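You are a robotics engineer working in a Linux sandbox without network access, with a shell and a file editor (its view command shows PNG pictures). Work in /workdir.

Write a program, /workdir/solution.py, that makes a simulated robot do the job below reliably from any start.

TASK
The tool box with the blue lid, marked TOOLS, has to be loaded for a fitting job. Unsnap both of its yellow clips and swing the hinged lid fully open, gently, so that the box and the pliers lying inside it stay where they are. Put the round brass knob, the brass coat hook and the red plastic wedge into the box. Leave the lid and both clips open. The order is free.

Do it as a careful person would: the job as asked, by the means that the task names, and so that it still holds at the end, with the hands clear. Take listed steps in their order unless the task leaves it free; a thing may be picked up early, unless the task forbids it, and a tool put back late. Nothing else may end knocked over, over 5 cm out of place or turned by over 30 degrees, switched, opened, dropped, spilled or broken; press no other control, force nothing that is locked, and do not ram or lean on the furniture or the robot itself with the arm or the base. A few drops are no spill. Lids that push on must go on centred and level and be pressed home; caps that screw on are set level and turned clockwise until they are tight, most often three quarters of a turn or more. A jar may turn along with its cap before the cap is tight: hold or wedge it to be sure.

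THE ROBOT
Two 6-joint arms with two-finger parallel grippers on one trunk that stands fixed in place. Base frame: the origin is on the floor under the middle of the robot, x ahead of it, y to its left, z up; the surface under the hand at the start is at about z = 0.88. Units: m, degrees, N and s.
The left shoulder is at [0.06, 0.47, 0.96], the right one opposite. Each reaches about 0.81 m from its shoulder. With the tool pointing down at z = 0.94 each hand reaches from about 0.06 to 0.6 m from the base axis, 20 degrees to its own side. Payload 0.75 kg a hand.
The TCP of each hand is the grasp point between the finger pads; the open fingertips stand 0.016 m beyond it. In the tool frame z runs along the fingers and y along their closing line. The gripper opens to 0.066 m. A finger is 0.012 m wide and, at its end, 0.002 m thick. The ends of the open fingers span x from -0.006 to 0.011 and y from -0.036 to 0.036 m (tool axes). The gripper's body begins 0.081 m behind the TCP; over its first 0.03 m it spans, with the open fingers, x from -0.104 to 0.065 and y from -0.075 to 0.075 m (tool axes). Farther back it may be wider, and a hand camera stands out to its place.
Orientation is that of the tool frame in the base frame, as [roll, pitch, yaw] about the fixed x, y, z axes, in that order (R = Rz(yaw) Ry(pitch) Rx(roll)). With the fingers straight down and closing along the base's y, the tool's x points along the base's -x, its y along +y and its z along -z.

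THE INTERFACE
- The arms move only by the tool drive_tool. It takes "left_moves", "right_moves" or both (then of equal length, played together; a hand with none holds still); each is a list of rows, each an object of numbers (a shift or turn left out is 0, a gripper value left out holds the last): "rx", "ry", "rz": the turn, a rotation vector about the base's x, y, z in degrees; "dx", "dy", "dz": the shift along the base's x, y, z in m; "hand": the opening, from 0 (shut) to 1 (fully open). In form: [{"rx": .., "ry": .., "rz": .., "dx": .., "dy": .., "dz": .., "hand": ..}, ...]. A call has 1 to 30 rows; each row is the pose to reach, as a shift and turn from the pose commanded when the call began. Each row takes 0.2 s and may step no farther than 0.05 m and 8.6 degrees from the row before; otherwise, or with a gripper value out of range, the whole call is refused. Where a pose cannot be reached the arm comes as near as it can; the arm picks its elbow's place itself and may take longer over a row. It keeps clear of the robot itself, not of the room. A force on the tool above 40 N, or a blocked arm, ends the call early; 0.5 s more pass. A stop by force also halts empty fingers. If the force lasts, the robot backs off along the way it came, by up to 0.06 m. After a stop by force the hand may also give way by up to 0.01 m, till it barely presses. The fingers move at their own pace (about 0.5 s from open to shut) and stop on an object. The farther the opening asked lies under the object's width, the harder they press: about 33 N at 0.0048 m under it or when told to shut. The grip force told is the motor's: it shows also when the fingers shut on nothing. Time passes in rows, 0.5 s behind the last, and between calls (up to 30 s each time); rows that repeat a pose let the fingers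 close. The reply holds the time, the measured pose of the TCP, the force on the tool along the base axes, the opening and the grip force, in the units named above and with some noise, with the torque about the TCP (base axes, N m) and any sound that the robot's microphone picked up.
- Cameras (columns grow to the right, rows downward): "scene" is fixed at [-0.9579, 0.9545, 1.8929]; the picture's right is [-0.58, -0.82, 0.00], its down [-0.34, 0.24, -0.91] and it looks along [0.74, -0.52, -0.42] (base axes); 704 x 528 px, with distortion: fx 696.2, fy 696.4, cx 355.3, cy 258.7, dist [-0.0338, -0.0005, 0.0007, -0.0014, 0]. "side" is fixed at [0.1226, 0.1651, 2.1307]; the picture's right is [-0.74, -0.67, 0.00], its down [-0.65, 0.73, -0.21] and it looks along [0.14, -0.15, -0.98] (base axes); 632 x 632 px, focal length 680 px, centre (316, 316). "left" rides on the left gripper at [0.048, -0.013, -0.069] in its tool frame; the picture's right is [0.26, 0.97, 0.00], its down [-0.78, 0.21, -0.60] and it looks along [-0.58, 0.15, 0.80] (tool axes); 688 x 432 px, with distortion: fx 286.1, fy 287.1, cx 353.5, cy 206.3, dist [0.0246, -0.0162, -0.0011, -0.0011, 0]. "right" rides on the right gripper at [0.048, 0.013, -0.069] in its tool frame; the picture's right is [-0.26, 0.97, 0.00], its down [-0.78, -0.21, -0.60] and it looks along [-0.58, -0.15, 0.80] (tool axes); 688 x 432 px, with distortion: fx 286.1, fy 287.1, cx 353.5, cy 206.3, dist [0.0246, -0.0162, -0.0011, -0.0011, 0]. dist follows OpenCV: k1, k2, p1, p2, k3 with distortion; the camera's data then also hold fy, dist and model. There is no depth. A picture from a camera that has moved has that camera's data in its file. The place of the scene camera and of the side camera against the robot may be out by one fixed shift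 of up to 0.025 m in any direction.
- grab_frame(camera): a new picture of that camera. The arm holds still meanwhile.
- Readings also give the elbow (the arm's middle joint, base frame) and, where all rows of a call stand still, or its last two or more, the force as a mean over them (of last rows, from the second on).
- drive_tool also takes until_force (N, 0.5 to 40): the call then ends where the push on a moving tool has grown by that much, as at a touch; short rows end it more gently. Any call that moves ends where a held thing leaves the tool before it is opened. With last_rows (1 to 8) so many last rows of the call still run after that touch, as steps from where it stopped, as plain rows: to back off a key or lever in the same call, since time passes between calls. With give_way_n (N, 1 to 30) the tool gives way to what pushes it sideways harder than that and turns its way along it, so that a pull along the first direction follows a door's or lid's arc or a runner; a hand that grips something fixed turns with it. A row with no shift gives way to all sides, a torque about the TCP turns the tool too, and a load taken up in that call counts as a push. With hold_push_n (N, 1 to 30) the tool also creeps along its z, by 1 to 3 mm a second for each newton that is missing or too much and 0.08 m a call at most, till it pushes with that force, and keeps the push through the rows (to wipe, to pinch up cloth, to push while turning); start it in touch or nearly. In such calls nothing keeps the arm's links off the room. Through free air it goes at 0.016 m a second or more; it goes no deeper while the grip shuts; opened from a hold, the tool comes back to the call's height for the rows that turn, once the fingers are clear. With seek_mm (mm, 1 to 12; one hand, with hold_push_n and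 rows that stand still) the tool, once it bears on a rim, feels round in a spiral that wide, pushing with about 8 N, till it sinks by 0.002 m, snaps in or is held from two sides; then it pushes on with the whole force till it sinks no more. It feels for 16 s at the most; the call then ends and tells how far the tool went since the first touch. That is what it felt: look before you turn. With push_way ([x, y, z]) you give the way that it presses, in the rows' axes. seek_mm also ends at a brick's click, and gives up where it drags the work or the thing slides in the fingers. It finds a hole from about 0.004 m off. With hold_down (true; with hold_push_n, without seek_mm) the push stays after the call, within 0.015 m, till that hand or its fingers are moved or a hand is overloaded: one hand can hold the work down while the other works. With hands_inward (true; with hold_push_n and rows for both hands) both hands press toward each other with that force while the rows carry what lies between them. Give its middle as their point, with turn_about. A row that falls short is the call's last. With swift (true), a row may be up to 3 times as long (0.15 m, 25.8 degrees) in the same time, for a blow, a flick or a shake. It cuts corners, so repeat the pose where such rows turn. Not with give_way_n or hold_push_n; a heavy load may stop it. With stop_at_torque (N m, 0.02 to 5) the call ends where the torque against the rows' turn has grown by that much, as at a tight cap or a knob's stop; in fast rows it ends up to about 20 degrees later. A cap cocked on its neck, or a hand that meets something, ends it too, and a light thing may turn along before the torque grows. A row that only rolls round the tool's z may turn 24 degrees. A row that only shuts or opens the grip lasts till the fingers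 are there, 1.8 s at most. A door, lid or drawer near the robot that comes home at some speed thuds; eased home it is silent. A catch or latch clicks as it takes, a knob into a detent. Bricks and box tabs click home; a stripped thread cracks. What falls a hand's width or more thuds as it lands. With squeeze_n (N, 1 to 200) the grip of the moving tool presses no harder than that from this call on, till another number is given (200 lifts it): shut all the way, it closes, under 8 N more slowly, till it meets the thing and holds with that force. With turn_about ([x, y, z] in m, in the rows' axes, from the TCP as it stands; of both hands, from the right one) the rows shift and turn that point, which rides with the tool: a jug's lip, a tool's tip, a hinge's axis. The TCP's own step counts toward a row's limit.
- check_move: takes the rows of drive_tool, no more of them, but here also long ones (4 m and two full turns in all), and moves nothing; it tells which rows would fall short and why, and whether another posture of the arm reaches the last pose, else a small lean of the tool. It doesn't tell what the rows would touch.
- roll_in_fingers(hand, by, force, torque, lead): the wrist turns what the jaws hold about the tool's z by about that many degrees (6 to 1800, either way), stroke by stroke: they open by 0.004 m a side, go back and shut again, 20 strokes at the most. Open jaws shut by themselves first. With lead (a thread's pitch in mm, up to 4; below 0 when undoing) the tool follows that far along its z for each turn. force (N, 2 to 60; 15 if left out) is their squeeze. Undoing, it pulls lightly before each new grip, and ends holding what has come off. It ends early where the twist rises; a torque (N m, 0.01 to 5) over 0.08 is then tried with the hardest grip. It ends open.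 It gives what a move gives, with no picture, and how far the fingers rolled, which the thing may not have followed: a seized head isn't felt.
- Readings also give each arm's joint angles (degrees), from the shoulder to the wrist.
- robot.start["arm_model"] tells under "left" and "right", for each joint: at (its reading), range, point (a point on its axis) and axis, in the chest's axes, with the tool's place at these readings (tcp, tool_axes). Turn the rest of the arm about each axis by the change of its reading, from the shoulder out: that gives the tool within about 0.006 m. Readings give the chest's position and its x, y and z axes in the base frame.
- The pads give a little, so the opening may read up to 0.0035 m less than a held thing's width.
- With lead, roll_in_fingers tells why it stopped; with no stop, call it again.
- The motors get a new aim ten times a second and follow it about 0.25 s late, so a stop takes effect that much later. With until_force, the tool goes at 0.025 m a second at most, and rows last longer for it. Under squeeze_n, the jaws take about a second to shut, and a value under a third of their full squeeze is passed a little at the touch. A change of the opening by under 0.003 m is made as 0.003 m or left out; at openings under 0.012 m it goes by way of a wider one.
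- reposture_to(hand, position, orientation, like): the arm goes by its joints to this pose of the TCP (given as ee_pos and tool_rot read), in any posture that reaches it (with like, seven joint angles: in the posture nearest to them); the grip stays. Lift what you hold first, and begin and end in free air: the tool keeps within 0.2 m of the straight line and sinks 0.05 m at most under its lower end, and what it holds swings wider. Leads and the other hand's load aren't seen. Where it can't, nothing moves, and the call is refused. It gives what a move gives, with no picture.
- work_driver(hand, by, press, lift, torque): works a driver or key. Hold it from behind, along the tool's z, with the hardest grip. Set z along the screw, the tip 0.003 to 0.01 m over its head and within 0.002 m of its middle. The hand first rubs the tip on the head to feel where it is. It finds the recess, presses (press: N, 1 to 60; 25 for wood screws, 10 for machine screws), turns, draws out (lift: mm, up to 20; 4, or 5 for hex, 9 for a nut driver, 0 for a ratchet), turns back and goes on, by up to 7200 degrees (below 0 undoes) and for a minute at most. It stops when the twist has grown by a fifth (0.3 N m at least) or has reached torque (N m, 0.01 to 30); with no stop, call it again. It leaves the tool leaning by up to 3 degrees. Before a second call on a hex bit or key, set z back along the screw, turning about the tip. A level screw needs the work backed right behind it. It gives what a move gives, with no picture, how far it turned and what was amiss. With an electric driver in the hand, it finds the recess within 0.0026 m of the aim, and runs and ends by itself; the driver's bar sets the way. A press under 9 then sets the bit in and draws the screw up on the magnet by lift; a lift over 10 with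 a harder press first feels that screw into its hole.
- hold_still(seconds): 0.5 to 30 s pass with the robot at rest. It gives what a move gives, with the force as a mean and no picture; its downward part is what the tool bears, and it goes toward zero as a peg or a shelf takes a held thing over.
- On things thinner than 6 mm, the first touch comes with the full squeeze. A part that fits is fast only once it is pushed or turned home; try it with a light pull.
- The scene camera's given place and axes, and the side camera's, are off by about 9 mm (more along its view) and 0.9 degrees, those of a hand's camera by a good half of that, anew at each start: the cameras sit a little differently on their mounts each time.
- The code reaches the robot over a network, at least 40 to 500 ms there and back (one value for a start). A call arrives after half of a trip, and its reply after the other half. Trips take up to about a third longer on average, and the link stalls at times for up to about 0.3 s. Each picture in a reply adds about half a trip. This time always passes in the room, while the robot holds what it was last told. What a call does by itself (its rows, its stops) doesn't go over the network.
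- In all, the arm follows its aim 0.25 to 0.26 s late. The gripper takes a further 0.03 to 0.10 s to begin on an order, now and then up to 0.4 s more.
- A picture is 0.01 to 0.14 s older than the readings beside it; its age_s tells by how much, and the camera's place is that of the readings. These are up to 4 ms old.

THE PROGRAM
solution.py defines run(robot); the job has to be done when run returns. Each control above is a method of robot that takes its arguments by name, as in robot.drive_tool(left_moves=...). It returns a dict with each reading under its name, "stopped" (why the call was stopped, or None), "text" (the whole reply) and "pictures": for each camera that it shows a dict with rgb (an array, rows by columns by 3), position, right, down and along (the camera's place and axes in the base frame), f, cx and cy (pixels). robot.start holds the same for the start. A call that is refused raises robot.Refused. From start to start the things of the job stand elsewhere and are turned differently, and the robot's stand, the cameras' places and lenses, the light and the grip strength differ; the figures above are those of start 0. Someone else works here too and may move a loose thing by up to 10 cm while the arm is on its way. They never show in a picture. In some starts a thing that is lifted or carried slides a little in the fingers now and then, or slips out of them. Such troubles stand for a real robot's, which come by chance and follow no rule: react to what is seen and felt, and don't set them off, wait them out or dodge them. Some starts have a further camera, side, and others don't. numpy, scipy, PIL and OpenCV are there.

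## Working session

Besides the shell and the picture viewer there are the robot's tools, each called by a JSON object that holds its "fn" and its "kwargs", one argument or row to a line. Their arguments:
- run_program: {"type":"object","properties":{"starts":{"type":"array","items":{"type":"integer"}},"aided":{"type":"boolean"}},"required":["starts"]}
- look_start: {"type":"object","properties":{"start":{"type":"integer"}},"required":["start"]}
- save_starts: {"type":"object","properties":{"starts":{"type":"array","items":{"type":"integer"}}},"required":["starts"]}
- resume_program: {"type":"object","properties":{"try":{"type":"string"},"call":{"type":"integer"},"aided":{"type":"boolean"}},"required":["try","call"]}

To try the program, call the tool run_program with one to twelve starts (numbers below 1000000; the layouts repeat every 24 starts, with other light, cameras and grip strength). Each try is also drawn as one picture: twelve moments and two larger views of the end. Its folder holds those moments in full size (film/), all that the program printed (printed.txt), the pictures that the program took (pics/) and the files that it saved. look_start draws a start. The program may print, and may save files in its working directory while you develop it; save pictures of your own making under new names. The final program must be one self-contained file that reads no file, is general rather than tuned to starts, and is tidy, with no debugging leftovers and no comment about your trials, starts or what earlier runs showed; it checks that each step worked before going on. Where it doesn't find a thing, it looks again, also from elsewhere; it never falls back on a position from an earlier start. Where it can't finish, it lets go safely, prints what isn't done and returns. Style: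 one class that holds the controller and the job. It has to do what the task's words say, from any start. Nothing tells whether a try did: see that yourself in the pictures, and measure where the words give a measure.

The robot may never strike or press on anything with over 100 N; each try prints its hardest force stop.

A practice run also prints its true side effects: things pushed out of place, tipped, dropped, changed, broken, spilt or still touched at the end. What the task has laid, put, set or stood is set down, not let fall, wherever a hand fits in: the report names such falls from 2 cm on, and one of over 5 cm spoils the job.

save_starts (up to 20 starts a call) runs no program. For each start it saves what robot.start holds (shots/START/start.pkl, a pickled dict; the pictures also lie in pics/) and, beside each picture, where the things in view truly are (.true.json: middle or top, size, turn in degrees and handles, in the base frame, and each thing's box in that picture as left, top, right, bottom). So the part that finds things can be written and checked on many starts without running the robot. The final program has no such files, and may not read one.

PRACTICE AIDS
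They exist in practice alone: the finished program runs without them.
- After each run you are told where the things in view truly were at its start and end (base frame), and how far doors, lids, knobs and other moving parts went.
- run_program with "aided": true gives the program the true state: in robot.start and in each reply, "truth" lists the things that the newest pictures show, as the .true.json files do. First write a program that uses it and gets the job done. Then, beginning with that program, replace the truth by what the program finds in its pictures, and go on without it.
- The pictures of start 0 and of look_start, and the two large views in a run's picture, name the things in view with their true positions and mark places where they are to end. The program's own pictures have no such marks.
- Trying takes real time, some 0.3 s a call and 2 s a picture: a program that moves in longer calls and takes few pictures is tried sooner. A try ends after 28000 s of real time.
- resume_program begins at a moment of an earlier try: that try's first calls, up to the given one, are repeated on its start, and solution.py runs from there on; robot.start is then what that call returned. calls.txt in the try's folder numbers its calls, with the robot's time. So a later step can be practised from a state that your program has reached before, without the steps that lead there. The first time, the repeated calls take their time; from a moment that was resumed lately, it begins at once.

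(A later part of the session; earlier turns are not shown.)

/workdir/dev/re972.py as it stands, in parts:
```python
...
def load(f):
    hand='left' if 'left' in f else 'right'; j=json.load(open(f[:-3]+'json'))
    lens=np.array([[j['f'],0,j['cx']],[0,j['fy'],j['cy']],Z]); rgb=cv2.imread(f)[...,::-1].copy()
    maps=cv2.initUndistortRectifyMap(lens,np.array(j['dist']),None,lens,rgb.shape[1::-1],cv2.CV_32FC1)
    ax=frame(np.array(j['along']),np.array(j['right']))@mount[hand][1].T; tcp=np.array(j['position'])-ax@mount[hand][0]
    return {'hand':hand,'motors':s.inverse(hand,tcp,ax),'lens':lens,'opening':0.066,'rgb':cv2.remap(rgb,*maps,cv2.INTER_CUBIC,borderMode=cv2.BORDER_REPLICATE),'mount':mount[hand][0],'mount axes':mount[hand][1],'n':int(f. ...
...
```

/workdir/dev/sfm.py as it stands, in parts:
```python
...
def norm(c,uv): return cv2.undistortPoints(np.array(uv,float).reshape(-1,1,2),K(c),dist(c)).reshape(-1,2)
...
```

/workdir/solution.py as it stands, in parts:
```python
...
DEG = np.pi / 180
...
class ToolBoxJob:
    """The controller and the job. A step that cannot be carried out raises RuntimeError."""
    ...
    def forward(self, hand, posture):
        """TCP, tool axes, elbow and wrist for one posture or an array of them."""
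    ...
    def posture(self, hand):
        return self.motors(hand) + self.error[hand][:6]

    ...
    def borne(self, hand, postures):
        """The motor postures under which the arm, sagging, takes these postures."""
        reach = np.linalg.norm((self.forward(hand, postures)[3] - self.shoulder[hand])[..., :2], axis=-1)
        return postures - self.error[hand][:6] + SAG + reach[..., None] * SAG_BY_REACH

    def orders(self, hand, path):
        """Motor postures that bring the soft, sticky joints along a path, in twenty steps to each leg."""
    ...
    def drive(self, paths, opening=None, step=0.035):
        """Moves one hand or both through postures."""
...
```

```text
truly, parts that move: tool box left latch turns from 0 (shut) to 90 (open) degrees: 0 at the start, 0 to 90 on the way, 90 at the end; tool box right latch turns from 0 (shut) to 90 (open) degrees: 0 at the start, 0 to 90 on the way, 90 at the end; tool box lid turns from 0 (shut) to 100 (open) degrees: -0 at the start, -0 to 100 on the way, 100 at the end; medium wire connector drawer slides from 0 (shut) to 111 (open) mm: 0 at the start, 0 to 0 on the way, 0 at the end; small metric wire connector drawer slides from 0 (shut) to 111 (open) mm: 0 at the start, 0 to 0 on the way, 0 at the end; medium metric fluted dowel drawer slides from 0 (shut) to 111 (open) mm: -0 at the start, -0 to -0 on the way, -0 at the end; small wire connector drawer slides from 0 (shut) to 111 (open) mm: 0 at the start, 0 to 0 on the way, 0 at the end; large metric wire connector drawer slides from 0 (shut) to 111 (open) mm: 0 at the start, 0 to 0 on the way, 0 at the end
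Trying again, as a move was stopped in row 6 (left hand): the held thing left the tool; the commanded pose is now the measured one.
The box is open and loaded.
```

View /workdir/runs/045_start1236/film.png

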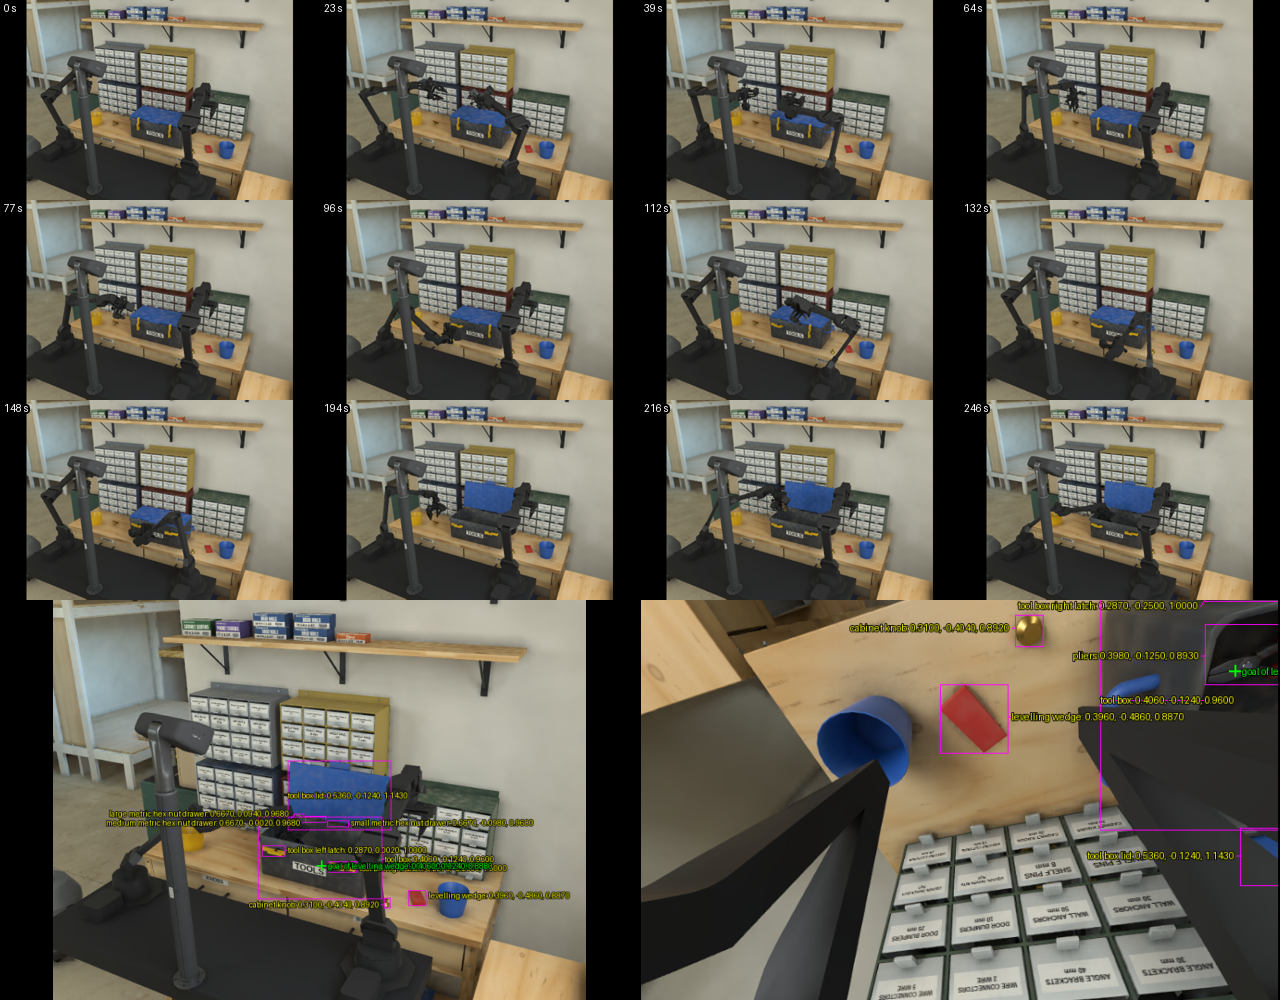

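```bash
cd /workdir; tail -32 runs/045_start1236/calls.txt | awk '{printf "%s:%s:%s  ", $1,$2,substr($4,1,4)} END{print ""}'; ls runs/045_start1236/pics | grep png | tail -8; ls runs/045_start1236/film; cat dev/rec2.py; cat dev/lg.py; ls dev
```

```text
102:200.0:driv  103:200.5:grab  104:202.1:driv  105:203.2:driv  106:204.3:driv  107:205.3:driv  108:206.3:driv  109:207.6:driv  110:209.5:driv  111:211.3:driv  112:216.1:driv  113:219.5:driv  114:220.5:driv  115:221.8:driv  116:223.1:driv  117:224.4:driv  118:225.6:driv  119:226.9:driv  120:228.3:driv  121:229.6:driv  122:231.0:driv  123:232.2:driv  124:233.7:driv  125:235.0:driv  126:236.3:driv  127:237.7:driv  128:239.1:driv  129:240.5:driv  130:241.8:driv  131:243.0:driv  132:244.4:driv  133:245.9:driv  
072_left.png
076_right.png
093_right.png
111_right.png
114_right.png
117_left.png
123_left.png
126_left.png
00_0s.png
01_23s.png
02_39s.png
03_64s.png
04_77s.png
05_96s.png
06_112s.png
07_132s.png
08_148s.png
09_194s.png
10_216s.png
11_246s.png


import pickle,time,traceback
np.set_printoptions(precision=4, suppress=True, linewidth=200)
NM={'wedge':'levelling wedge','coat hook':'coat hook','knob':'cabinet knob','pliers':'pliers'}
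class Dev(ToolBoxJob):
    def __init__(s,robot):
        ToolBoxJob.__init__(s,robot); s.nv=0; s.tags=['']; s.truth={}; s.note(robot.start); s.f=open('log.txt','w'); s.report=None; s.calls=0
    def log(s,*a): print('%6.1f'%s.state['time_s'],*a,file=s.f,flush=True)
    def note(s,r):
        for t in r.get('truth',[]):
            o=s.truth.get(t['name']); s.truth[t['name']]=t
            if o and hasattr(s,'f') and t['name'] in(*NM.values(),'tool box','parts cup','screw cup') and np.linalg.norm(np.subtract(o['centre'],t['centre']))>0.006: s.log('MOVED',t['name'],o['centre'],t['centre'],'tilt',t.get('tilt'))
    def shows(s,maps,name,rest,place,**k):
        t,c=s.tally(maps,s.thing_parts(name,rest,place)); s.report=name,rest,round(float(t/max(c,1)),2),int(c); return ToolBoxJob.shows(s,maps,name,rest,place,**k)
    def view(s,hand):
        rb=s.robot
        class P:
            def grab_frame(_,**k): r=rb.grab_frame(**k); s.note(r); return r
        s.robot=P()
        try: v=ToolBoxJob.view(s,hand)
        finally: s.robot=rb
        d={k:x for k,x in v.items() if k in('hand','motors','lens','opening','mount','mount axes')}
        d.update(png=cv2.imencode('.png',v['rgb'])[1],tag=s.tags[-1],truth={k:t for k,t in s.truth.items() if 'drawer' not in k},error=s.error,wall=s.wall,box=s.box,lid=s.lid,clips=dict(s.clips),time=s.state['time_s'],cups=s.cups,found=dict(s.found),white=s.white)
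        pickle.dump(d,open(f'view{s.nv:03d}.pkl','wb'))
        if s.nv>19: s.log('      view',s.nv,hand[0])
        s.nv+=1
        return v
    def drive(s,paths,opening=None,**o):
        try: ToolBoxJob.drive(s,paths,opening,**o)
        finally:
            extra=[x for x in s.state['text'].split('\n') if x and not x.startswith(('left','right','chest','time'))]
            for h in paths:
                if s.nv>19:
                    p=s.pose(h)[0]; w=s.forward(h,s.target[h]-s.trim[h])[0]
                    s.log('      mv',h[0],s.tags[-1],p,'err',((p-w)*1000).round(1),'F',s.state[h+'_force'],'w',s.width(h),'q',(s.posture(h)/DEG).round().astype(int).tolist(),extra or '')
    def state_line(s):
        out=[]; T=s.truth
        def df(a,n): t=T[n]; d=np.array(a)-[*t['centre'][:2],(t['yaw']+90*(n=='tool box'))*DEG]; return np.r_[d[:2]*1000,(d[2]/DEG+180)%360-180].round(0).astype(int).tolist()
        if s.box is not None: out+=['box',s.box.round(3),df(s.box,'tool box') if 'tool box' in T else '']
        out+=['ang',[round(a/DEG) for a in(s.clips[1],s.clips[-1],s.lid)],[T['tool box '+n]['now'] for n in('left latch','right latch','lid') if 'tool box '+n in T]]
        for n,(r,p) in s.found.items(): out+=[n[:4],r,p[:2].round(3),df(p,NM[n]) if NM[n] in T else '']
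        return ' '.join(map(str,out))
def wrap(name):
    f=getattr(ToolBoxJob,name)
    def g(s,*a,**k):
        s.tags.append(name); t=time.process_time(); lab=[x for x in a if isinstance(x,(str,int))]
        try: r=f(s,*a,**k)
        except Exception as e: s.log(name,lab,'RAISED',repr(e)); s.tags.pop(); raise
        s.tags.pop()
        if isinstance(r,dict) and 'price' in r:
            if 'hold' in r: s.log(name,lab,'price %.2f'%r['price'],r['hold']['hand'],'hold %.2f tilt %d w %.3f'%(r['hold']['price'],round(r['hold']['tilt']/DEG),r['hold']['width']),r['tcps'][0].round(3) if name=='landing' else r['end'],'%.1fs'%(time.process_time()-t))
        elif name=='find_box': s.log('   find_box',lab,r,s.box.round(4) if s.box is not None else None)
        elif name in('track','recognise','find_box','calibrate'): s.log('  ',name,lab,r if name!='recognise' else len(r),str(s.report).replace('np.float32','').replace('np.float64',''),s.state_line() if name=='track' else '')
        else: s.log(name,lab,r if isinstance(r,(bool,np.bool_)) else '',s.state_line())
        return r
    setattr(Dev,name,g)
for n in 'calibrate get_bearings find_box recognise track locate inspect_clip inspect_box inspect_lid open_clip open_lid landing shifting take shift put_in let_go stow'.split(): wrap(n)
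def run(robot):
    s=Dev(robot)
    try: s.run()
    except Exception: print(traceback.format_exc()[-700:])
    s.log('END',s.state_line())
import sys,re
f=open(sys.argv[1]+'/log.txt').read().split('\n'); t0=float(sys.argv[2]) if len(sys.argv)>2 else 0; t1=float(sys.argv[3]) if len(sys.argv)>3 else 1e9
mv=len(sys.argv)>4
for l in f:
    m=re.match(r'\s*([\d.]+) +(.*)',l)
    if not m or not t0<=float(m[1])<=t1: continue
    s=m[2]
    if s.startswith(('view','calibrate')) or (s.startswith('mv') and not mv): continue
    n=re.search(r"\['(....)",s)
    if ' box [' in s:
        head,rest=s.split(' box [',1)
        if n and n[1] in('wedg','coat','knob','plie'):
            k=re.search(n[1]+r' \d \[.*?\] (\[.*?\])?',rest); s=head+' '+(k[0] if k else '')
        else: s=head+' ['+re.split(' (?:wedg|coat|knob|plie)',rest)[0]
    print(m[1],re.sub(r' +',' ',s).replace('array','').replace('[ ','['))
004_start1.sfm
004_start4.sfm
align.py
c1.png
c2.png
c3.png
close1.py
col.py
col2.py
crop.py
ed.py
err.py
errfit.py
exp1.py
ff.py
fisher.py
fm.py
fric.py
fric2.py
geo1.py
gl.py
gl2.py
inj.py
inj2.py
kin.py
lay.py
lay2.py
lay3.py
lays.py
lg.py
lib0.py
lib1.py
ln.py
m1.png
m2.png
mont.py
mv.py
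noload.py
o1.txt
o2.txt
off.py
ortho.py
p1.py
p2.py
p3.py
p4.py
p5.py
p6.py
peek.py
ph.py
pk.py
q1.py
q2.py
q3.py
q4.py
q5.py
q6.py
q7.py
q8.py
q9.py
r1.py
r2.py
r3.py
r4.py
r5.py
r6.py
r7.py
r8.py
r9.py
re972.py
rec.py
rec2.py
replay.py
sfm.py
sl.py
snaps.py
stretch.py
summ.py
t1.py
t2.py
t3.py
t4.py
tk.py
two.sh
v40.py
zerr.py
```

```bash
cd /workdir && cat src/*.py dev/rec2.py > solution.py
```

```text
(no output)
```

{"fn": "run_program", "kwargs": {
  "starts": [1236],
  "aided": true
}}

```text
start 1236: the program ran to its end; ended at 564 s after 269 calls; force stops 3, the hardest at 41 N; side effects: none; picture: runs/046_start1236/film.png
truly, at the start (base frame, m): tool box left latch middle [0.291, -0.004, 1.006], turned to 0.0 degrees (shut 0.0, open 90.0); tool box right latch middle [0.291, -0.244, 1.006], turned to 0.0 degrees (shut 0.0, open 90.0); tool box lid middle [0.408, -0.124, 1.048], turned to -0.0 degrees (shut 0.0, open 100.0); cabinet knob middle [0.31, -0.404, 0.892], turned -6.0 degrees; tool box middle [0.41, -0.124, 0.96], turned -90.0 degrees; coat hook middle [0.422, 0.301, 0.887], turned 81.0 degrees; levelling wedge middle [0.396, -0.486, 0.887], turned 26.0 degrees; screw cup middle [0.37, 0.436, 0.92], turned -90.0 degrees; parts cup middle [0.37, -0.61, 0.92], turned -90.0 degrees; small wire connector drawer middle [0.667, 0.428, 1.202], slid to 0.0 (shut 0.0, open 0.111); large angle bracket drawer middle [0.667, -0.432, 1.1], slid to 0.0 (shut 0.0, open 0.111); tiny wire connector drawer middle [0.667, 0.524, 1.202], slid to 0.0 (shut 0.0, open 0.111); small metric fluted dowel drawer middle [0.667, 0.428, 1.1], slid to 0.0 (shut 0.0, open 0.111); small metric wire connector drawer middle [0.667, -0.528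, 1.1], slid to 0.0 (shut 0.0, open 0.111); tiny metric fluted dowel drawer middle [0.667, 0.524, 1.1], slid to 0.0 (shut 0.0, open 0.111); small door bumper drawer middle [0.667, 0.428, 1.268], slid to -0.0 (shut 0.0, open 0.111)
truly, at the end (base frame, m): tool box left latch middle [0.289, -0.005, 1.0], turned to 90.0 degrees (shut 0.0, open 90.0); tool box right latch middle [0.292, -0.257, 1.0], turned to 90.0 degrees (shut 0.0, open 90.0); tool box lid middle [0.539, -0.128, 1.143], turned to 99.9 degrees (shut 0.0, open 100.0); cabinet knob middle [0.411, -0.264, 0.897], turned -113.0 degrees; tool box middle [0.409, -0.13, 0.96], turned -89.0 degrees; coat hook middle [0.444, -0.009, 0.892], turned 90.0 degrees; levelling wedge middle [0.377, 0.004, 0.892], turned -131.0 degrees; pliers middle [0.401, -0.131, 0.893], turned -89.0 degrees; screw cup middle [0.37, 0.436, 0.92], turned -90.0 degrees; parts cup middle [0.37, -0.61, 0.92], turned -90.0 degrees; large angle bracket drawer middle [0.667, -0.432, 1.1], slid to 0.0 (shut 0.0, open 0.111); small metric wire connector drawer middle [0.667, -0.528, 1.1], slid to 0.0 (shut 0.0, open 0.111); small wire connector drawer middle [0.667, 0.428, 1.202], slid to 0.0 (shut 0.0, open 0.111); tiny wire connector drawer middle [0.667, 0.524, 1.202], slid to 0.0 (shut 0.0, open 0.111); small metric fluted dowel drawer middle [0.667, 0.428, 1.1], slid to 0.0 (shut 0.0, open 0.111); tiny metric fluted dowel drawer middle [0.667, 0.524, 1.1], slid to 0.0 (shut 0.0, open 0.111)
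truly, parts that move: tool box left latch turns from 0 (shut) to 90 (open) degrees: 0 at the start, 0 to 90 on the way, 90 at the end; tool box right latch turns from 0 (shut) to 90 (open) degrees: 0 at the start, 0 to 90 on the way, 90 at the end; tool box lid turns from 0 (shut) to 100 (open) degrees: -0 at the start, -0 to 99.9 on the way, 99.9 at the end; small wire connector drawer slides from 0 (shut) to 111 (open) mm: 0 at the start, 0 to 0 on the way, 0 at the end; large angle bracket drawer slides from 0 (shut) to 111 (open) mm: 0 at the start, 0 to 0 on the way, 0 at the end; tiny wire connector drawer slides from 0 (shut) to 111 (open) mm: 0 at the start, 0 to 0 on the way, 0 at the end; small metric fluted dowel drawer slides from 0 (shut) to 111 (open) mm: 0 at the start, 0 to 0 on the way, 0 at the end; small metric wire connector drawer slides from 0 (shut) to 111 (open) mm: 0 at the start, 0 to 0 on the way, 0 at the end
Trying again, as the coat hook could not be lowered onto the floor of the box.
Trying again, as a move was stopped in row 11 (left hand): the force on the tool passed its limit at 40 N (the readings are from after the stop); the commanded pose is now the measured one.
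Trying again, as a move was stopped in row 11 (left hand): the force on the tool passed its limit at 40 N (the readings are from after the stop); the commanded pose is now the measured one.
The box is open and loaded.
```

```bash
cd /workdir && cp final_044.py solution.py; python3 dev/lg.py runs/046_start1236 150 232 1 | cut -c1-260
```

```text
150.6 mv r open_lid [0.4948 -0.1278 1.2456] err [-0.9 -0.4 -0.8] F [-11.8, -13.3, -6.7] w 0.0298 q [55, 10, 79, -89, 54, -1] 
154.9 mv r open_lid [0.5285 -0.1276 1.2422] err [-0.5 -0.6 -0.8] F [-13.3, -12.9, -7.2] w 0.03 q [52, 14, 74, -88, 50, -3] 
157.0 mv r open_lid [0.4718 -0.1231 1.2408] err [3.3 5.2 -6.4] F [11.5, 16.3, 4.5] w 0.03 q [58, 8, 83, -90, 57, 0] 
159.1 mv r open_lid [0.4715 -0.1231 1.241 ] err [3. 5.3 -6.2] F [0.5, 0.9, 2.1] w 0.066 q [58, 8, 83, -90, 57, 0] 
161.5 mv r inspect_lid [0.2227 -0.1464 1.2299] err [-2.2 3.5 -0.3] F [0.9, 15.5, 7.8] w 0.066 q [93, -5, 84, -63, 98, -46] 
161.5 inspect_lid ['right'] [0.401 -0.129 0.012] [-6, -1, 0] ang [89, 92, 100] [90.0, 90.0, 99.7]
161.5 open_lid [] [0.401 -0.129 0.012] [-6, -1, 0] ang [89, 92, 100] [90.0, 90.0, 99.7]
166.0 mv r locate [0.3972 -0.1531 1.0022] err [-1.5 -2.4 3.7] F [1.6, 2.3, 7.5] w 0.066 q [41, 20, 74, 5, 85, -24] 
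166.0 recognise ['pliers'] 1 ('pliers', 0, 0.81, 6030) 
166.0 locate ['pliers'] plie 0 [0.402 -0.133] [2, -4, 0]
170.3 mv r locate [0.3034 -0.4708 1.1582] err [2.6 -0.7 1.7] F [11.9, 1.1, 8.4] w 0.066 q [0, -19, 90, 0, 109, 0] 
172.7 mv l locate [0.4035 0.3083 0.9972] err [-1.5 -0.1 5.2] F [1.8, 0.5, 7.7] w 0.066 q [-23, 5, 96, -4, 80, 10] 
172.7 recognise ['coat hook'] 0 ('coat hook', 0, 0.83, 2839) 
172.7 locate ['coat hook'] coat 0 [0.416 0.298] [-6, -3, 0]
172.7 landing ['coat hook'] price 1.41 left hold 0.04 tilt 5 w 0.045 [0.437 -0.021 0.911] 4.7s
172.7 landing ['coat hook'] price 1.66 left hold 0.04 tilt -5 w 0.045 [0.425 -0.017 0.91 ] 4.5s
186.1 mv l take [0.4139 0.2864 0.9411] err [-3.2 1.6 -0.2] F [-12.2, 7.1, -0.9] w 0.066 q [-30, 13, 96, 5, 75, 71] 
187.1 mv l take [0.4141 0.2855 0.9413] err [-3. 0.7 0. ] F [-9.8, 6.6, -0.1] w 0.066 q [-30, 13, 96, 5, 75, 72] 
188.1 mv l take [0.4191 0.2836 0.9398] err [2. -1.2 -1.5] F [13.9, -7.8, 1.9] w 0.066 q [-30, 13, 96, 5, 73, 69] 
189.1 mv l take [0.4174 0.2857 0.9386] err [0.3 0.9 -2.7] F [16.1, -9.2, 0.4] w 0.066 q [-30, 13, 96, 5, 73, 69] 
190.3 mv l take [0.4167 0.2853 0.9419] err [-0.4 0.5 0.6] F [12.1, -6.5, -1.5] w 0.066 q [-30, 12, 97, 5, 72, 69] 
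190.3 track ['left', 'coat hook'] True ('coat hook', 0, 0.78, 5293) [0.401 -0.129 0.012] [-6, -1, 0] ang [89, 92, 100] [90.0, 90.0, 99.7]
192.4 mv l take [0.4191 0.2869 0.921 ] err [0.9 0.1 6.6] F [2.1, -1.8, 7.6] w 0.066 q [-29, 14, 99, 5, 68, 69] 
193.5 mv l take [0.4178 0.2863 0.9146] err [-0.3 -0.5 0.2] F [1.2, -1.3, 6.0] w 0.066 q [-29, 14, 100, 5, 68, 69] 
193.5 track ['left', 'coat hook'] True ('coat hook', 0, 0.75, 8009) [0.401 -0.129 0.012] [-6, -1, 0] ang [89, 92, 100] [90.0, 90.0, 99.7]
195.5 mv l take [0.4174 0.2895 0.9001] err [-1.2 -0.3 0.6] F [2.0, -1.8, 6.5] w 0.066 q [-29, 16, 101, 5, 65, 68] 
196.7 mv l take [0.4182 0.2896 0.8964] err [-0.4 -0.3 -0.1] F [3.3, -2.8, 7.1] w 0.066 q [-29, 16, 101, 5, 65, 68] 
197.8 mv l take [0.4182 0.2897 0.893 ] err [-0.4 -0.2 -0.5] F [2.9, -2.0, 6.6] w 0.066 q [-29, 16, 102, 5, 64, 68] 
198.8 mv l take [0.418 0.2904 0.8918] err [-0.6 0.5 1.3] F [4.6, -4.0, 11.7] w 0.066 q [-29, 16, 102, 5, 64, 68] 
199.8 mv l take [0.4181 0.2904 0.8917] err [-0.5 0.5 4.2] F [4.6, -3.7, 18.5] w 0.066 q [-29, 16, 102, 5, 64, 68] 
201.3 mv l take [0.4181 0.2906 0.892 ] err [-0.5 0.7 1.6] F [-5.6, 2.2, -1.9] w 0.066 q [-29, 16, 102, 5, 64, 68] 
203.1 mv l take [0.4193 0.2905 0.8922] err [0.7 0.6 1.8] F [-3.6, 2.2, 0.7] w 0.0458 q [-29, 16, 102, 5, 64, 68] 
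203.1 take ['coat hook'] coat 0 [0.417 0.299] [-5, -2, 1]
204.9 mv l put_in [0.416 0.2846 0.933 ] err [-2.1 -1.4 -8.3] F [0.0, 0.1, -11.4] w 0.0458 q [-30, 14, 97, 4, 72, 68] 
208.2 mv l put_in [0.3661 -0.0181 1.1001] err [-1.1 -2.2 -0.4] F [-8.8, 17.4, -10.3] w 0.0458 q [-64, 42, 20, 19, 99, 57] 
210.5 mv l put_in [0.398 -0.0188 1.008 ] err [-21.1 0.9 50. ] F [2.9, -5.8, 2.8] w 0.0458 q [-61, 53, 16, 16, 100, 60] 
212.1 mv l put_in [0.401 -0.0231 0.9921] err [-30.3 -2.5 71.6] F [7.1, -22.2, 24.0] w 0.0458 q [-60, 47, 31, 15, 89, 58] 
213.5 mv l put_in [0.4023 -0.0207 0.9965] err [0. 0. 0.] F [-16.0, 28.0, -10.5] w 0.0458 q [-60, 45, 34, 15, 87, 56] ['stops so far: 1, the hardest at 41 N', 'stopped in row 2 (left hand): the force on the tool passed its limit at 41 N (the readings are from a
213.5 put_in ['coat hook'] RAISED RuntimeError('the coat hook could not be lowered onto the floor of the box')
215.0 mv l let_go [0.3882 -0.0209 1.0317] err [-0.5 -3. -2.3] F [-12.7, 25.2, -10.3] w 0.0458 q [-61, 47, 25, 16, 95, 57] ['stops so far: 1, the hardest at 41 N']
219.8 mv l let_go [0.4183 0.2826 0.9429] err [0.2 -3.4 1.6] F [1.9, -2.1, 5.1] w 0.0458 q [-30, 13, 96, 5, 73, 67] ['stops so far: 1, the hardest at 41 N']
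221.8 mv l let_go [0.4182 0.2891 0.8982] err [-0.4 -0.6 -0.3] F [2.2, -1.6, 6.1] w 0.0458 q [-29, 16, 101, 5, 65, 67] ['stops so far: 1, the hardest at 41 N']
223.1 mv l let_go [0.4191 0.2893 0.8972] err [0.5 -0.3 -1.3] F [-2.1, 1.2, 4.0] w 0.0578 q [-29, 16, 101, 5, 65, 67] ['stops so far: 1, the hardest at 41 N']
224.3 mv l let_go [0.4187 0.2896 0.8967] err [0.1 -0. -1.8] F [-4.7, 2.6, 2.3] w 0.0658 q [-29, 16, 101, 5, 65, 67] ['stops so far: 1, the hardest at 41 N']
225.9 mv l let_go [0.417 0.2836 0.9302] err [-1.2 -2.4 -6.3] F [0.3, 1.8, -9.9] w 0.0658 q [-30, 14, 97, 5, 72, 67] ['stops so far: 1, the hardest at 41 N']
226.9 mv l let_go [0.417 0.283 0.931] err [-1.2 -3. -5.5] F [0.6, 0.6, -9.4] w 0.0658 q [-30, 14, 97, 5, 72, 67] ['stops so far: 1, the hardest at 41 N']
226.9 let_go [] [0.401 -0.129 0.012] [-6, -1, 0] ang [89, 92, 100] [90.0, 90.0, 99.7]
230.6 mv l inspect_box [0.1861 -0.0076 1.1552] err [-0.5 -2.1 -0.6] F [0.1, 28.6, -17.5] w 0.0658 q [-90, 30, 36, 40, 108, 70] ['stops so far: 1, the hardest at 41 N']
```

```bash
cd /workdir && python3 dev/lg.py runs/046_start1236 232 430 1 | grep -v " take \[0\| locate \[0\|inspect_box \[0" | sed "s/\['stops so far[^']*'\(\]\)\?//; s/stopped in //; s/: the force on the tool passed its limit//" | cut -c1-190; python3 - <<'E'
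import pickle,glob
s=pickle.load(open(sorted(glob.glob('/workdir/shots/*/start.pkl'))[0],'rb'))
print(s['arm_model']['left']['range'])
E
```

```text
240.1 find_box [] True [0.3994 -0.1336 0.0013]
240.1 inspect_box [] [0.399 -0.134 0.001] [-8, -6, -1] ang [89, 92, 100] [90.0, 90.0, 99.8]
246.7 recognise ['coat hook'] 0 ('coat hook', 0, 0.83, 2996) 
246.7 locate ['coat hook'] coat 0 [0.416 0.297] [-6, -4, 0]
246.7 landing ['coat hook'] price 1.99 left hold 0.04 tilt -5 w 0.045 [0.433 -0.022 0.911] 4.6s
246.7 landing ['coat hook'] price 1.84 left hold 0.04 tilt 5 w 0.045 [0.437 -0.025 0.911] 4.6s
264.1 track ['left', 'coat hook'] True ('coat hook', 0, 0.78, 5405) [0.399 -0.134 0.001] [-8, -6, -1] ang [89, 92, 100] [90.0, 90.0, 99.8]
267.2 track ['left', 'coat hook'] True ('coat hook', 0, 0.76, 8040) [0.399 -0.134 0.001] [-8, -6, -1] ang [89, 92, 100] [90.0, 90.0, 99.8]
275.1 take ['coat hook'] coat 0 [0.417 0.299] [-5, -2, 0]
276.9 mv l put_in [0.418 0.2838 0.9336] err [0.5 -1.7 -7.7] F [-0.3, 0.2, -10.4] w 0.0456 q [-30, 14, 97, 5, 72, 69] 
280.6 mv l put_in [0.362 -0.019 1.0997] err [-1.4 0.7 -1.4] F [-7.6, 18.2, -7.8] w 0.0456 q [-67, 20, 66, 29, 60, 36] 
284.0 mv l put_in [0.4023 -0.0301 0.9982] err [0. 0. 0.] F [-12.7, 22.4, -9.3] w 0.0456 q [-61, 48, 29, 16, 88, 56] , 'row 11 (left hand) at 40 N (the readings are from after the stop); the 
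284.0 put_in ['coat hook'] RAISED RuntimeError('a move was row 11 (left hand) at 40 N (the readings are from after the stop); the commanded pose is now the measured one')
285.4 mv l let_go [0.388 -0.0285 1.0326] err [0.2 -1.4 -2.8] F [-10.5, 22.9, -9.2] w 0.0456 q [-62, 48, 22, 17, 95, 57] 
289.6 mv l let_go [0.4186 0.286 0.9434] err [1.2 0.6 2.1] F [0.4, -2.0, 5.9] w 0.0456 q [-30, 13, 96, 5, 72, 69] 
291.6 mv l let_go [0.4173 0.2894 0.8987] err [-0.8 0.2 0.2] F [2.3, -2.0, 6.5] w 0.0456 q [-29, 15, 102, 6, 64, 69] 
292.9 mv l let_go [0.4173 0.2901 0.8968] err [-0.9 0.9 -1.7] F [-7.2, 3.1, 1.5] w 0.0576 q [-29, 16, 102, 5, 64, 69] 
294.1 mv l let_go [0.4171 0.2905 0.8958] err [-1.1 1.3 -2.7] F [4.9, -3.8, 5.3] w 0.0656 q [-29, 16, 102, 6, 64, 69] 
295.8 mv l let_go [0.4153 0.286 0.9302] err [-1.1 -0.8 -5.5] F [0.2, 0.6, -9.5] w 0.0656 q [-30, 13, 98, 5, 71, 69] 
296.9 mv l let_go [0.4154 0.2854 0.9314] err [-1. -1.5 -4.3] F [0.3, 0.5, -10.2] w 0.0656 q [-30, 13, 98, 5, 71, 69] 
296.9 let_go [] [0.399 -0.134 0.001] [-8, -6, -1] ang [89, 92, 100] [90.0, 90.0, 99.8]
309.5 find_box [] True [0.4009 -0.1336 0.0013]
309.5 inspect_box [] [0.401 -0.134 0.001] [-8, -5, -1] ang [89, 92, 100] [90.0, 90.0, 99.8]
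316.6 recognise ['coat hook'] 0 ('coat hook', 0, 0.83, 2884) 
316.6 locate ['coat hook'] coat 0 [0.415 0.3 ] [-6, -3, 0]
316.6 landing ['coat hook'] price 1.70 left hold 0.05 tilt 5 w 0.045 [0.436 -0.026 0.91 ] 4.8s
316.6 landing ['coat hook'] price 1.92 left hold 0.07 tilt -10 w 0.045 [0.441 -0.015 0.914] 4.6s
330.9 track ['left', 'coat hook'] True ('coat hook', 0, 0.76, 5345) [0.401 -0.134 0.001] [-8, -5, -1] ang [89, 92, 100] [90.0, 90.0, 99.8]
335.9 track ['left', 'coat hook'] True ('coat hook', 0, 0.77, 7771) [0.401 -0.134 0.001] [-8, -5, -1] ang [89, 92, 100] [90.0, 90.0, 99.8]
345.0 take ['coat hook'] coat 0 [0.416 0.301] [-5, -2, 0]
347.1 mv l put_in [0.4146 0.2874 0.9369] err [-1.7 -0. -4.4] F [0.0, 2.6, -11.3] w 0.0458 q [-30, 13, 97, 5, 72, 71] 
350.8 mv l put_in [0.3667 -0.0166 1.0993] err [-0.3 1.4 -1. ] F [-10.3, 23.2, -12.9] w 0.0458 q [-65, 26, 53, 21, 73, 44] 
354.1 mv l put_in [0.406 -0.0288 0.9979] err [0. 0. 0.] F [-15.3, 25.9, -10.8] w 0.0458 q [-60, 47, 31, 15, 87, 54] , 'row 11 (left hand) at 40 N (the readings are from after the stop); the 
354.1 put_in ['coat hook'] RAISED RuntimeError('a move was row 11 (left hand) at 40 N (the readings are from after the stop); the commanded pose is now the measured one')
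355.8 mv l let_go [0.393 -0.0252 1.0329] err [1. -0.1 -2.2] F [-12.5, 24.5, -9.3] w 0.0458 q [-61, 47, 24, 16, 94, 55] 
360.0 mv l let_go [0.4162 0.287 0.9427] err [-0.1 -0.4 1.4] F [1.5, -1.6, 6.3] w 0.0458 q [-30, 12, 97, 5, 72, 70] 
362.1 mv l let_go [0.417 0.2919 0.8992] err [-0. 0.9 0.7] F [2.3, -1.8, 6.8] w 0.0458 q [-29, 15, 102, 6, 65, 70] 
363.3 mv l let_go [0.4168 0.2925 0.8974] err [-0.2 1.4 -1.1] F [3.6, -2.8, 6.1] w 0.0578 q [-29, 15, 102, 6, 64, 70] 
364.6 mv l let_go [0.4164 0.2929 0.8964] err [-0.6 1.8 -2. ] F [5.4, -2.7, 5.2] w 0.0658 q [-29, 15, 102, 6, 64, 70] 
366.2 mv l let_go [0.4147 0.2883 0.9311] err [-0.8 -1. -5.2] F [-0.5, 1.1, -9.8] w 0.0658 q [-30, 13, 99, 5, 70, 71] 
367.3 mv l let_go [0.4148 0.2883 0.9317] err [-0.7 -1. -4.6] F [0.6, 0.3, -9.5] w 0.0658 q [-30, 13, 99, 5, 70, 71] 
367.3 let_go [] [0.401 -0.134 0.001] [-8, -5, -1] ang [89, 92, 100] [90.0, 90.0, 99.8]
382.6 find_box [] True [0.4019 -0.1341 0.0035]
382.6 inspect_box [] [0.402 -0.134 0.003] [-7, -4, -1] ang [89, 92, 100] [90.0, 90.0, 99.8]
391.4 recognise ['coat hook'] 0 ('coat hook', 0, 0.82, 2715) 
391.4 locate ['coat hook'] coat 0 [0.416 0.298] [-5, -3, 0]
391.4 landing ['coat hook'] price 1.86 left hold 0.04 tilt -5 w 0.045 [0.435 -0.022 0.911] 4.4s
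391.4 landing ['coat hook'] price 1.96 left hold 0.04 tilt -5 w 0.045 [0.433 -0.023 0.911] 4.5s
406.5 track ['left', 'coat hook'] True ('coat hook', 0, 0.75, 5401) [0.402 -0.134 0.003] [-7, -4, -1] ang [89, 92, 100] [90.0, 90.0, 99.8]
409.8 track ['left', 'coat hook'] True ('coat hook', 0, 0.73, 8013) [0.402 -0.134 0.003] [-7, -4, -1] ang [89, 92, 100] [90.0, 90.0, 99.8]
417.7 take ['coat hook'] coat 0 [0.416 0.3 ] [-5, -1, 2]
419.5 mv l put_in [0.4196 0.2957 0.9346] err [1. -0.5 -6.6] F [1.0, -0.4, -9.7] w 0.0456 q [-24, 11, 100, -5, 68, 78] 
423.4 mv l put_in [0.3651 -0.017 1.0996] err [-2.2 -1.2 -1.7] F [-12.4, 26.5, -15.3] w 0.0456 q [-65, 33, 39, 20, 86, 27] 
426.2 mv l put_in [0.4176 -0.0201 0.9561] err [-0.2 0.1 -2.7] F [11.4, -19.9, 5.7] w 0.0456 q [-59, 50, 33, 16, 86, 32] 
428.1 mv l put_in [0.429 -0.0218 0.9205] err [-0.5 -0.6 -0.9] F [3.2, -6.0, 5.9] w 0.0456 q [-58, 52, 36, 16, 81, 31] 
429.7 mv l put_in [0.435 -0.0208 0.9059] err [0.3 0.9 -1.3] F [3.3, -6.1, 5.5] w 0.0456 q [-58, 53, 37, 16, 79, 31] 
[[-175.0, 175.0], [-104.0, 70.0], [0.0, 0.0], [2.0, 178.0], [-175.0, 175.0], [-105.0, 126.0], [-175.0, 175.0]]
```

```bash
cd /workdir && cat > dev/elb.py <<'E'
import re,glob,numpy as np,collections
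rows=[]
for f in sorted(glob.glob('runs/*/log.txt')):
    for l in open(f):
        m=re.match(r'\s*([\d.]+) +mv (\w) (\w+) \[(.*?)\] err \[(.*?)\] F \[(.*?)\] w ([\d.]+) q \[(.*?)\]',l)
        if not m: continue
        q=[int(x) for x in m[8].split(',')]; F=np.array([float(x) for x in m[6].split(',')]); p=np.array(m[4].split(),float); e=np.array(m[5].split(),float)
        if len(q)!=6: continue
        rows.append((f.split('/')[1],m[3],q[2],np.linalg.norm(F),p[2],np.linalg.norm(e),'stopped in' in l and 'force' in l,m[1],q))
print(len(rows))
free=[r for r in rows if r[4]>0.93 and r[1] not in('open_clip','open_lid')]
for lo,hi in zip([0,20,25,30,35,40,45,50,55,60,70],[20,25,30,35,40,45,50,55,60,70,90]):
    v=np.array([r[3] for r in free if lo<=r[2]<hi]); e=np.array([r[5] for r in free if lo<=r[2]<hi])
    if len(v): print(lo,hi,len(v),'F',np.percentile(v,[50,90,99,100]).round(1),'err',np.percentile(e,[50,90,100]).round(1))
print([ (r[0],r[1],r[2],round(r[3]),r[4]) for r in rows if r[6]])
by=collections.defaultdict(list)
for r in rows:
    if r[1]=='put_in': by[r[0]].append(r[2])
print({k:min(v) for k,v in by.items() if min(v)<45 and k>'024'})
E
python3 dev/elb.py; cat dev/lay3.py; head -c 1500 dev/lays.py
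```

```text
10754
0 20 6 F [11.9 14.6 16.1 16.2] err [ 4.2 31.6 54.3]
20 25 16 F [19.6 26.8 28.7 29. ] err [ 3.1  7.2 10.8]
25 30 79 F [20.  33.9 38.  38.2] err [ 3.6  9.5 13.7]
30 35 115 F [22.4 33.9 37.2 37.6] err [ 3.2 12.  77.8]
35 40 127 F [27.5 34.4 37.  39. ] err [ 4.1 11.6 29. ]
40 45 128 F [25.1 32.7 35.3 37.9] err [ 3.5 10.4 28.1]
45 50 132 F [25.3 31.4 33.6 33.7] err [ 2.7 10.3 14.3]
50 55 163 F [24.3 29.3 32.2 33.3] err [ 3.4  9.8 14. ]
55 60 183 F [22.  26.3 28.8 30.2] err [ 3.2  8.7 16. ]
60 70 461 F [19.5 24.9 27.6 29. ] err [ 3.8  9.2 13.3]
70 90 806 F [16.4 21.  24.1 25.6] err [ 3.3  7.3 14.2]
[('015_start10', 'open_lid', 74, 7, np.float64(1.2452)), ('017_start12', 'put_in', 32, 32, np.float64(0.9244)), ('021_start213', 'put_in', 42, 3, np.float64(0.9935)), ('021_start213', 'put_in', 39, 31, np.float64(0.9946)), ('021_start213', 'put_in', 42, 10, np.float64(0.9958)), ('021_start213', 'put_in', 41, 30, np.float64(0.9926)), ('023_start10', 'open_lid', 74, 2, np.float64(1.2446)), ('029_start10', 'open_lid', 75, 3, np.float64(1.2451)), ('029_start130', 'open_lid', 75, 3, np.float64(1.2453)), ('029_start34', 'open_lid', 75, 4, np.float64(1.2448)), ('029_start490', 'open_lid', 75, 7, np.float64(1.2452)), ('029_start58', 'open_lid', 75, 3, np.float64(1.2447)), ('033_start970', 'let_go', 32, 10, np.float64(0.9287)), ('033_start979', 'put_in', 37, 8, np.float64(0.9133)), ('033_start979', 'take', 32, 16, np.float64(0.9001)), ('034_start979', 'take', 96, 10, np.float64(0.8951)), ('034_start994', 'take', 82, 10, np.float64(0.9004)), ('034_start994', 'take', 83, 7, np.float64(0.9003)), ('035_start971', 'take', 154, 9, np.float64(0.8997)), ('037_start979', 'put_in', 38, 23, np.float64(0.9379)), ('046_start1236', 'put_in', 34, 34, np.float64(0.9965)), ('046_start1236',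 'put_in', 29, 27, np.float64(0.9982)), ('046_start1236', 'put_in', 31, 32, np.float64(0.9979))]
{'033_start970': 37, '033_start971': 30, '033_start972': 33, '033_start979': 30, '033_start994': 39, '034_start972': 32, '034_start979': 43, '035_start971': 28, '035_start972': 31, '037_start971': 20, '037_start972': 34, '037_start979': 34, '040_start1223': 39, '040_start979': 43, '041_start979': 24, '043_start1223': 32, '043_start971': 27, '043_start979': 43, '046_start1236': 16}
from lay import *
rng=np.random.default_rng(int(sys.argv[1])); move=float(sys.argv[2])
def el(s,h,t,a): return round(s.inverse(h,t,a)[...,2].min()/DEG)
for k in map(int,sys.argv[3:]):
    s,T=layout(k); off=np.r_[rng.uniform(-.006,.006,2),0]; s.box=s.box+off+np.r_[rng.normal(0,.002,2),rng.normal(0,.012)]; s.wall+=off[0]+rng.normal(0,.003)
    s.found={n:(r,p+off) for n,(r,p) in s.found.items()}; s.random=rng
    if move:
      for n in LOAD:
        old=s.found[n]
        for _ in range(200):
            a=rng.uniform(0,7); d=rng.uniform(0.04,move); p=old[1]+[d*np.cos(a),d*np.sin(a),rng.normal(0,.5)]; s.found[n]=(0,p); o,ax=s.thing_frame(p)
            if not s.in_box(p) and p[0]>s.wall-0.305 and distance_to(s.room_blocks(without=n)+s.box_blocks(),o+s.bulk(n)@ax.T).min()>0.01: break
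        else: s.found[n]=old
    sides={n:(p[1]-s.box[1])*s.box[1] for n,(_,p) in s.found.items()}; out=f'{k:2d} by {s.box[1]:.2f}'; t=time.time()
    for n in sorted(LOAD,key=lambda n:sides[n]>0):
      out+=f' | {n[:4]} {(s.found[n][1][1]-s.box[1]).round(2)}'
      for it in range(5):
        p=min((s.landing(n,s.holds(h,n)) for h in HANDS),key=lambda p:p['price'])
        if p['price']>HANDY and it<4:
            q=s.shifting(n)
            if q['price']<min(p['price']-0.5,100):
                out+=' %.1f>%s%s%.1f'%(p['price'],q['hold']['hand'][0],'c' if q['hold']['width'] else 'D',q['price']); s.found[n]=(0,q['end']+rng.normal(0,[.003,.003,.05])); continue
        if p['price']>=100: out+=' FAIL %.0f'%p['price']; break
        hd=p['hold']; h=hd['hand']; out+=' %s %.1f e%d/%d/%d t%d'%(h[0],p['price'],el(s,h,*s.hold_pose(n,hd)),el(s,h,p['tcps'][0],p['axes'][0]),el(s,h,p['tcps'],p['axes']),round(hd['tilt']/DEG))
        Rr=p['axes'][0]@hd['axes'].T; c=p['tcps'][0]-Rr@hd['tcp']; s.found[n]=(0,np.r_[c[:2],np.arctan2(Rr[1,0],Rr[0,0])]); break
    print(out,flush=True)
from lay import *
for k in range(24):
    s,T=layout(k); print(k,'box',s.box.round(3),'wall',s.wall,'lid',round(s.lid/DEG),*[(n[:4],(p[:2]-s.box[:2]).round(3).tolist(),round(p[2]/DEG)) for n,(r,p) in s.found.items() if n!='pliers'],'cups',[c.round(2).tolist() for c in s.cups], 'pl', T.get('pliers',{}).get('centre'))
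```

```bash
cd /workdir && cat > dev/exp_fr.py <<'E'


def run(robot):
    s=ToolBoxJob(robot); h='left'
    def go(q,rate):
        q=np.array(q,float)*DEG; a=s.target[h]; n=int(np.ceil(abs(q-a).max()/(rate*DEG)))
        M=s.orders(h,[q]); ticks=np.linspace(0,20,n+1)[1:]; R=np.stack([np.interp(ticks,np.arange(21),j) for j in M.T],1)
        for part in np.array_split(R,int(np.ceil(n/30))):
            t,ax=s.forward(h,np.vstack([s.aim[h],part]))[:2]
            v=np.c_[t-t[0],Rotation.from_matrix(ax@ax[0].T).as_rotvec(degrees=True)][1:]
            s.state=robot.drive_tool(left_moves=[dict(zip(("dx","dy","dz","rx","ry","rz"),r)) for r in v.tolist()]); s.aim[h]=part[-1]
            if s.state['stopped']:
                s.target[h]=s.posture(h); s.aim[h]=s.borne(h,s.target[h]); s.lean[h]=np.zeros(6); break
        F=np.array(s.state['left_force'])
        print((a/DEG)[1:3].round(),'->',(q/DEG)[1:3].round(),'rate',rate,'at',(s.posture(h)/DEG)[1:3].round(1),'F %.0f'%np.linalg.norm(F),'STOP' if s.state['stopped'] else '')
        return not s.state['stopped']
    A=[80,20,66,29,60,36]; B=[87,50,24,16,92,56]
    s.drive({h:[np.array([80,-19,91,0,109,0])*DEG,np.array(A)*DEG]})
    for rate in (4,2,1,0.5):
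        go(B,rate)
        for _ in range(3):
            if go(A,rate): break
    print('cancelling')
    go([85,43,50,16,80,50],2); go([86,41,24,16,92,56],4); go([87,50,27,16,92,56],2); go([86,41,25,16,92,56],2); go([85,43,50,16,80,50],4); go(A,2)
    print('elbow alone')
    go([85,46,50,16,80,50],2); go([85,46,24,16,80,50],2); go([85,46,50,16,80,50],2); go(A,2)
E
cat src/*.py dev/exp_fr.py > solution.py
```

```text
(no output)
```

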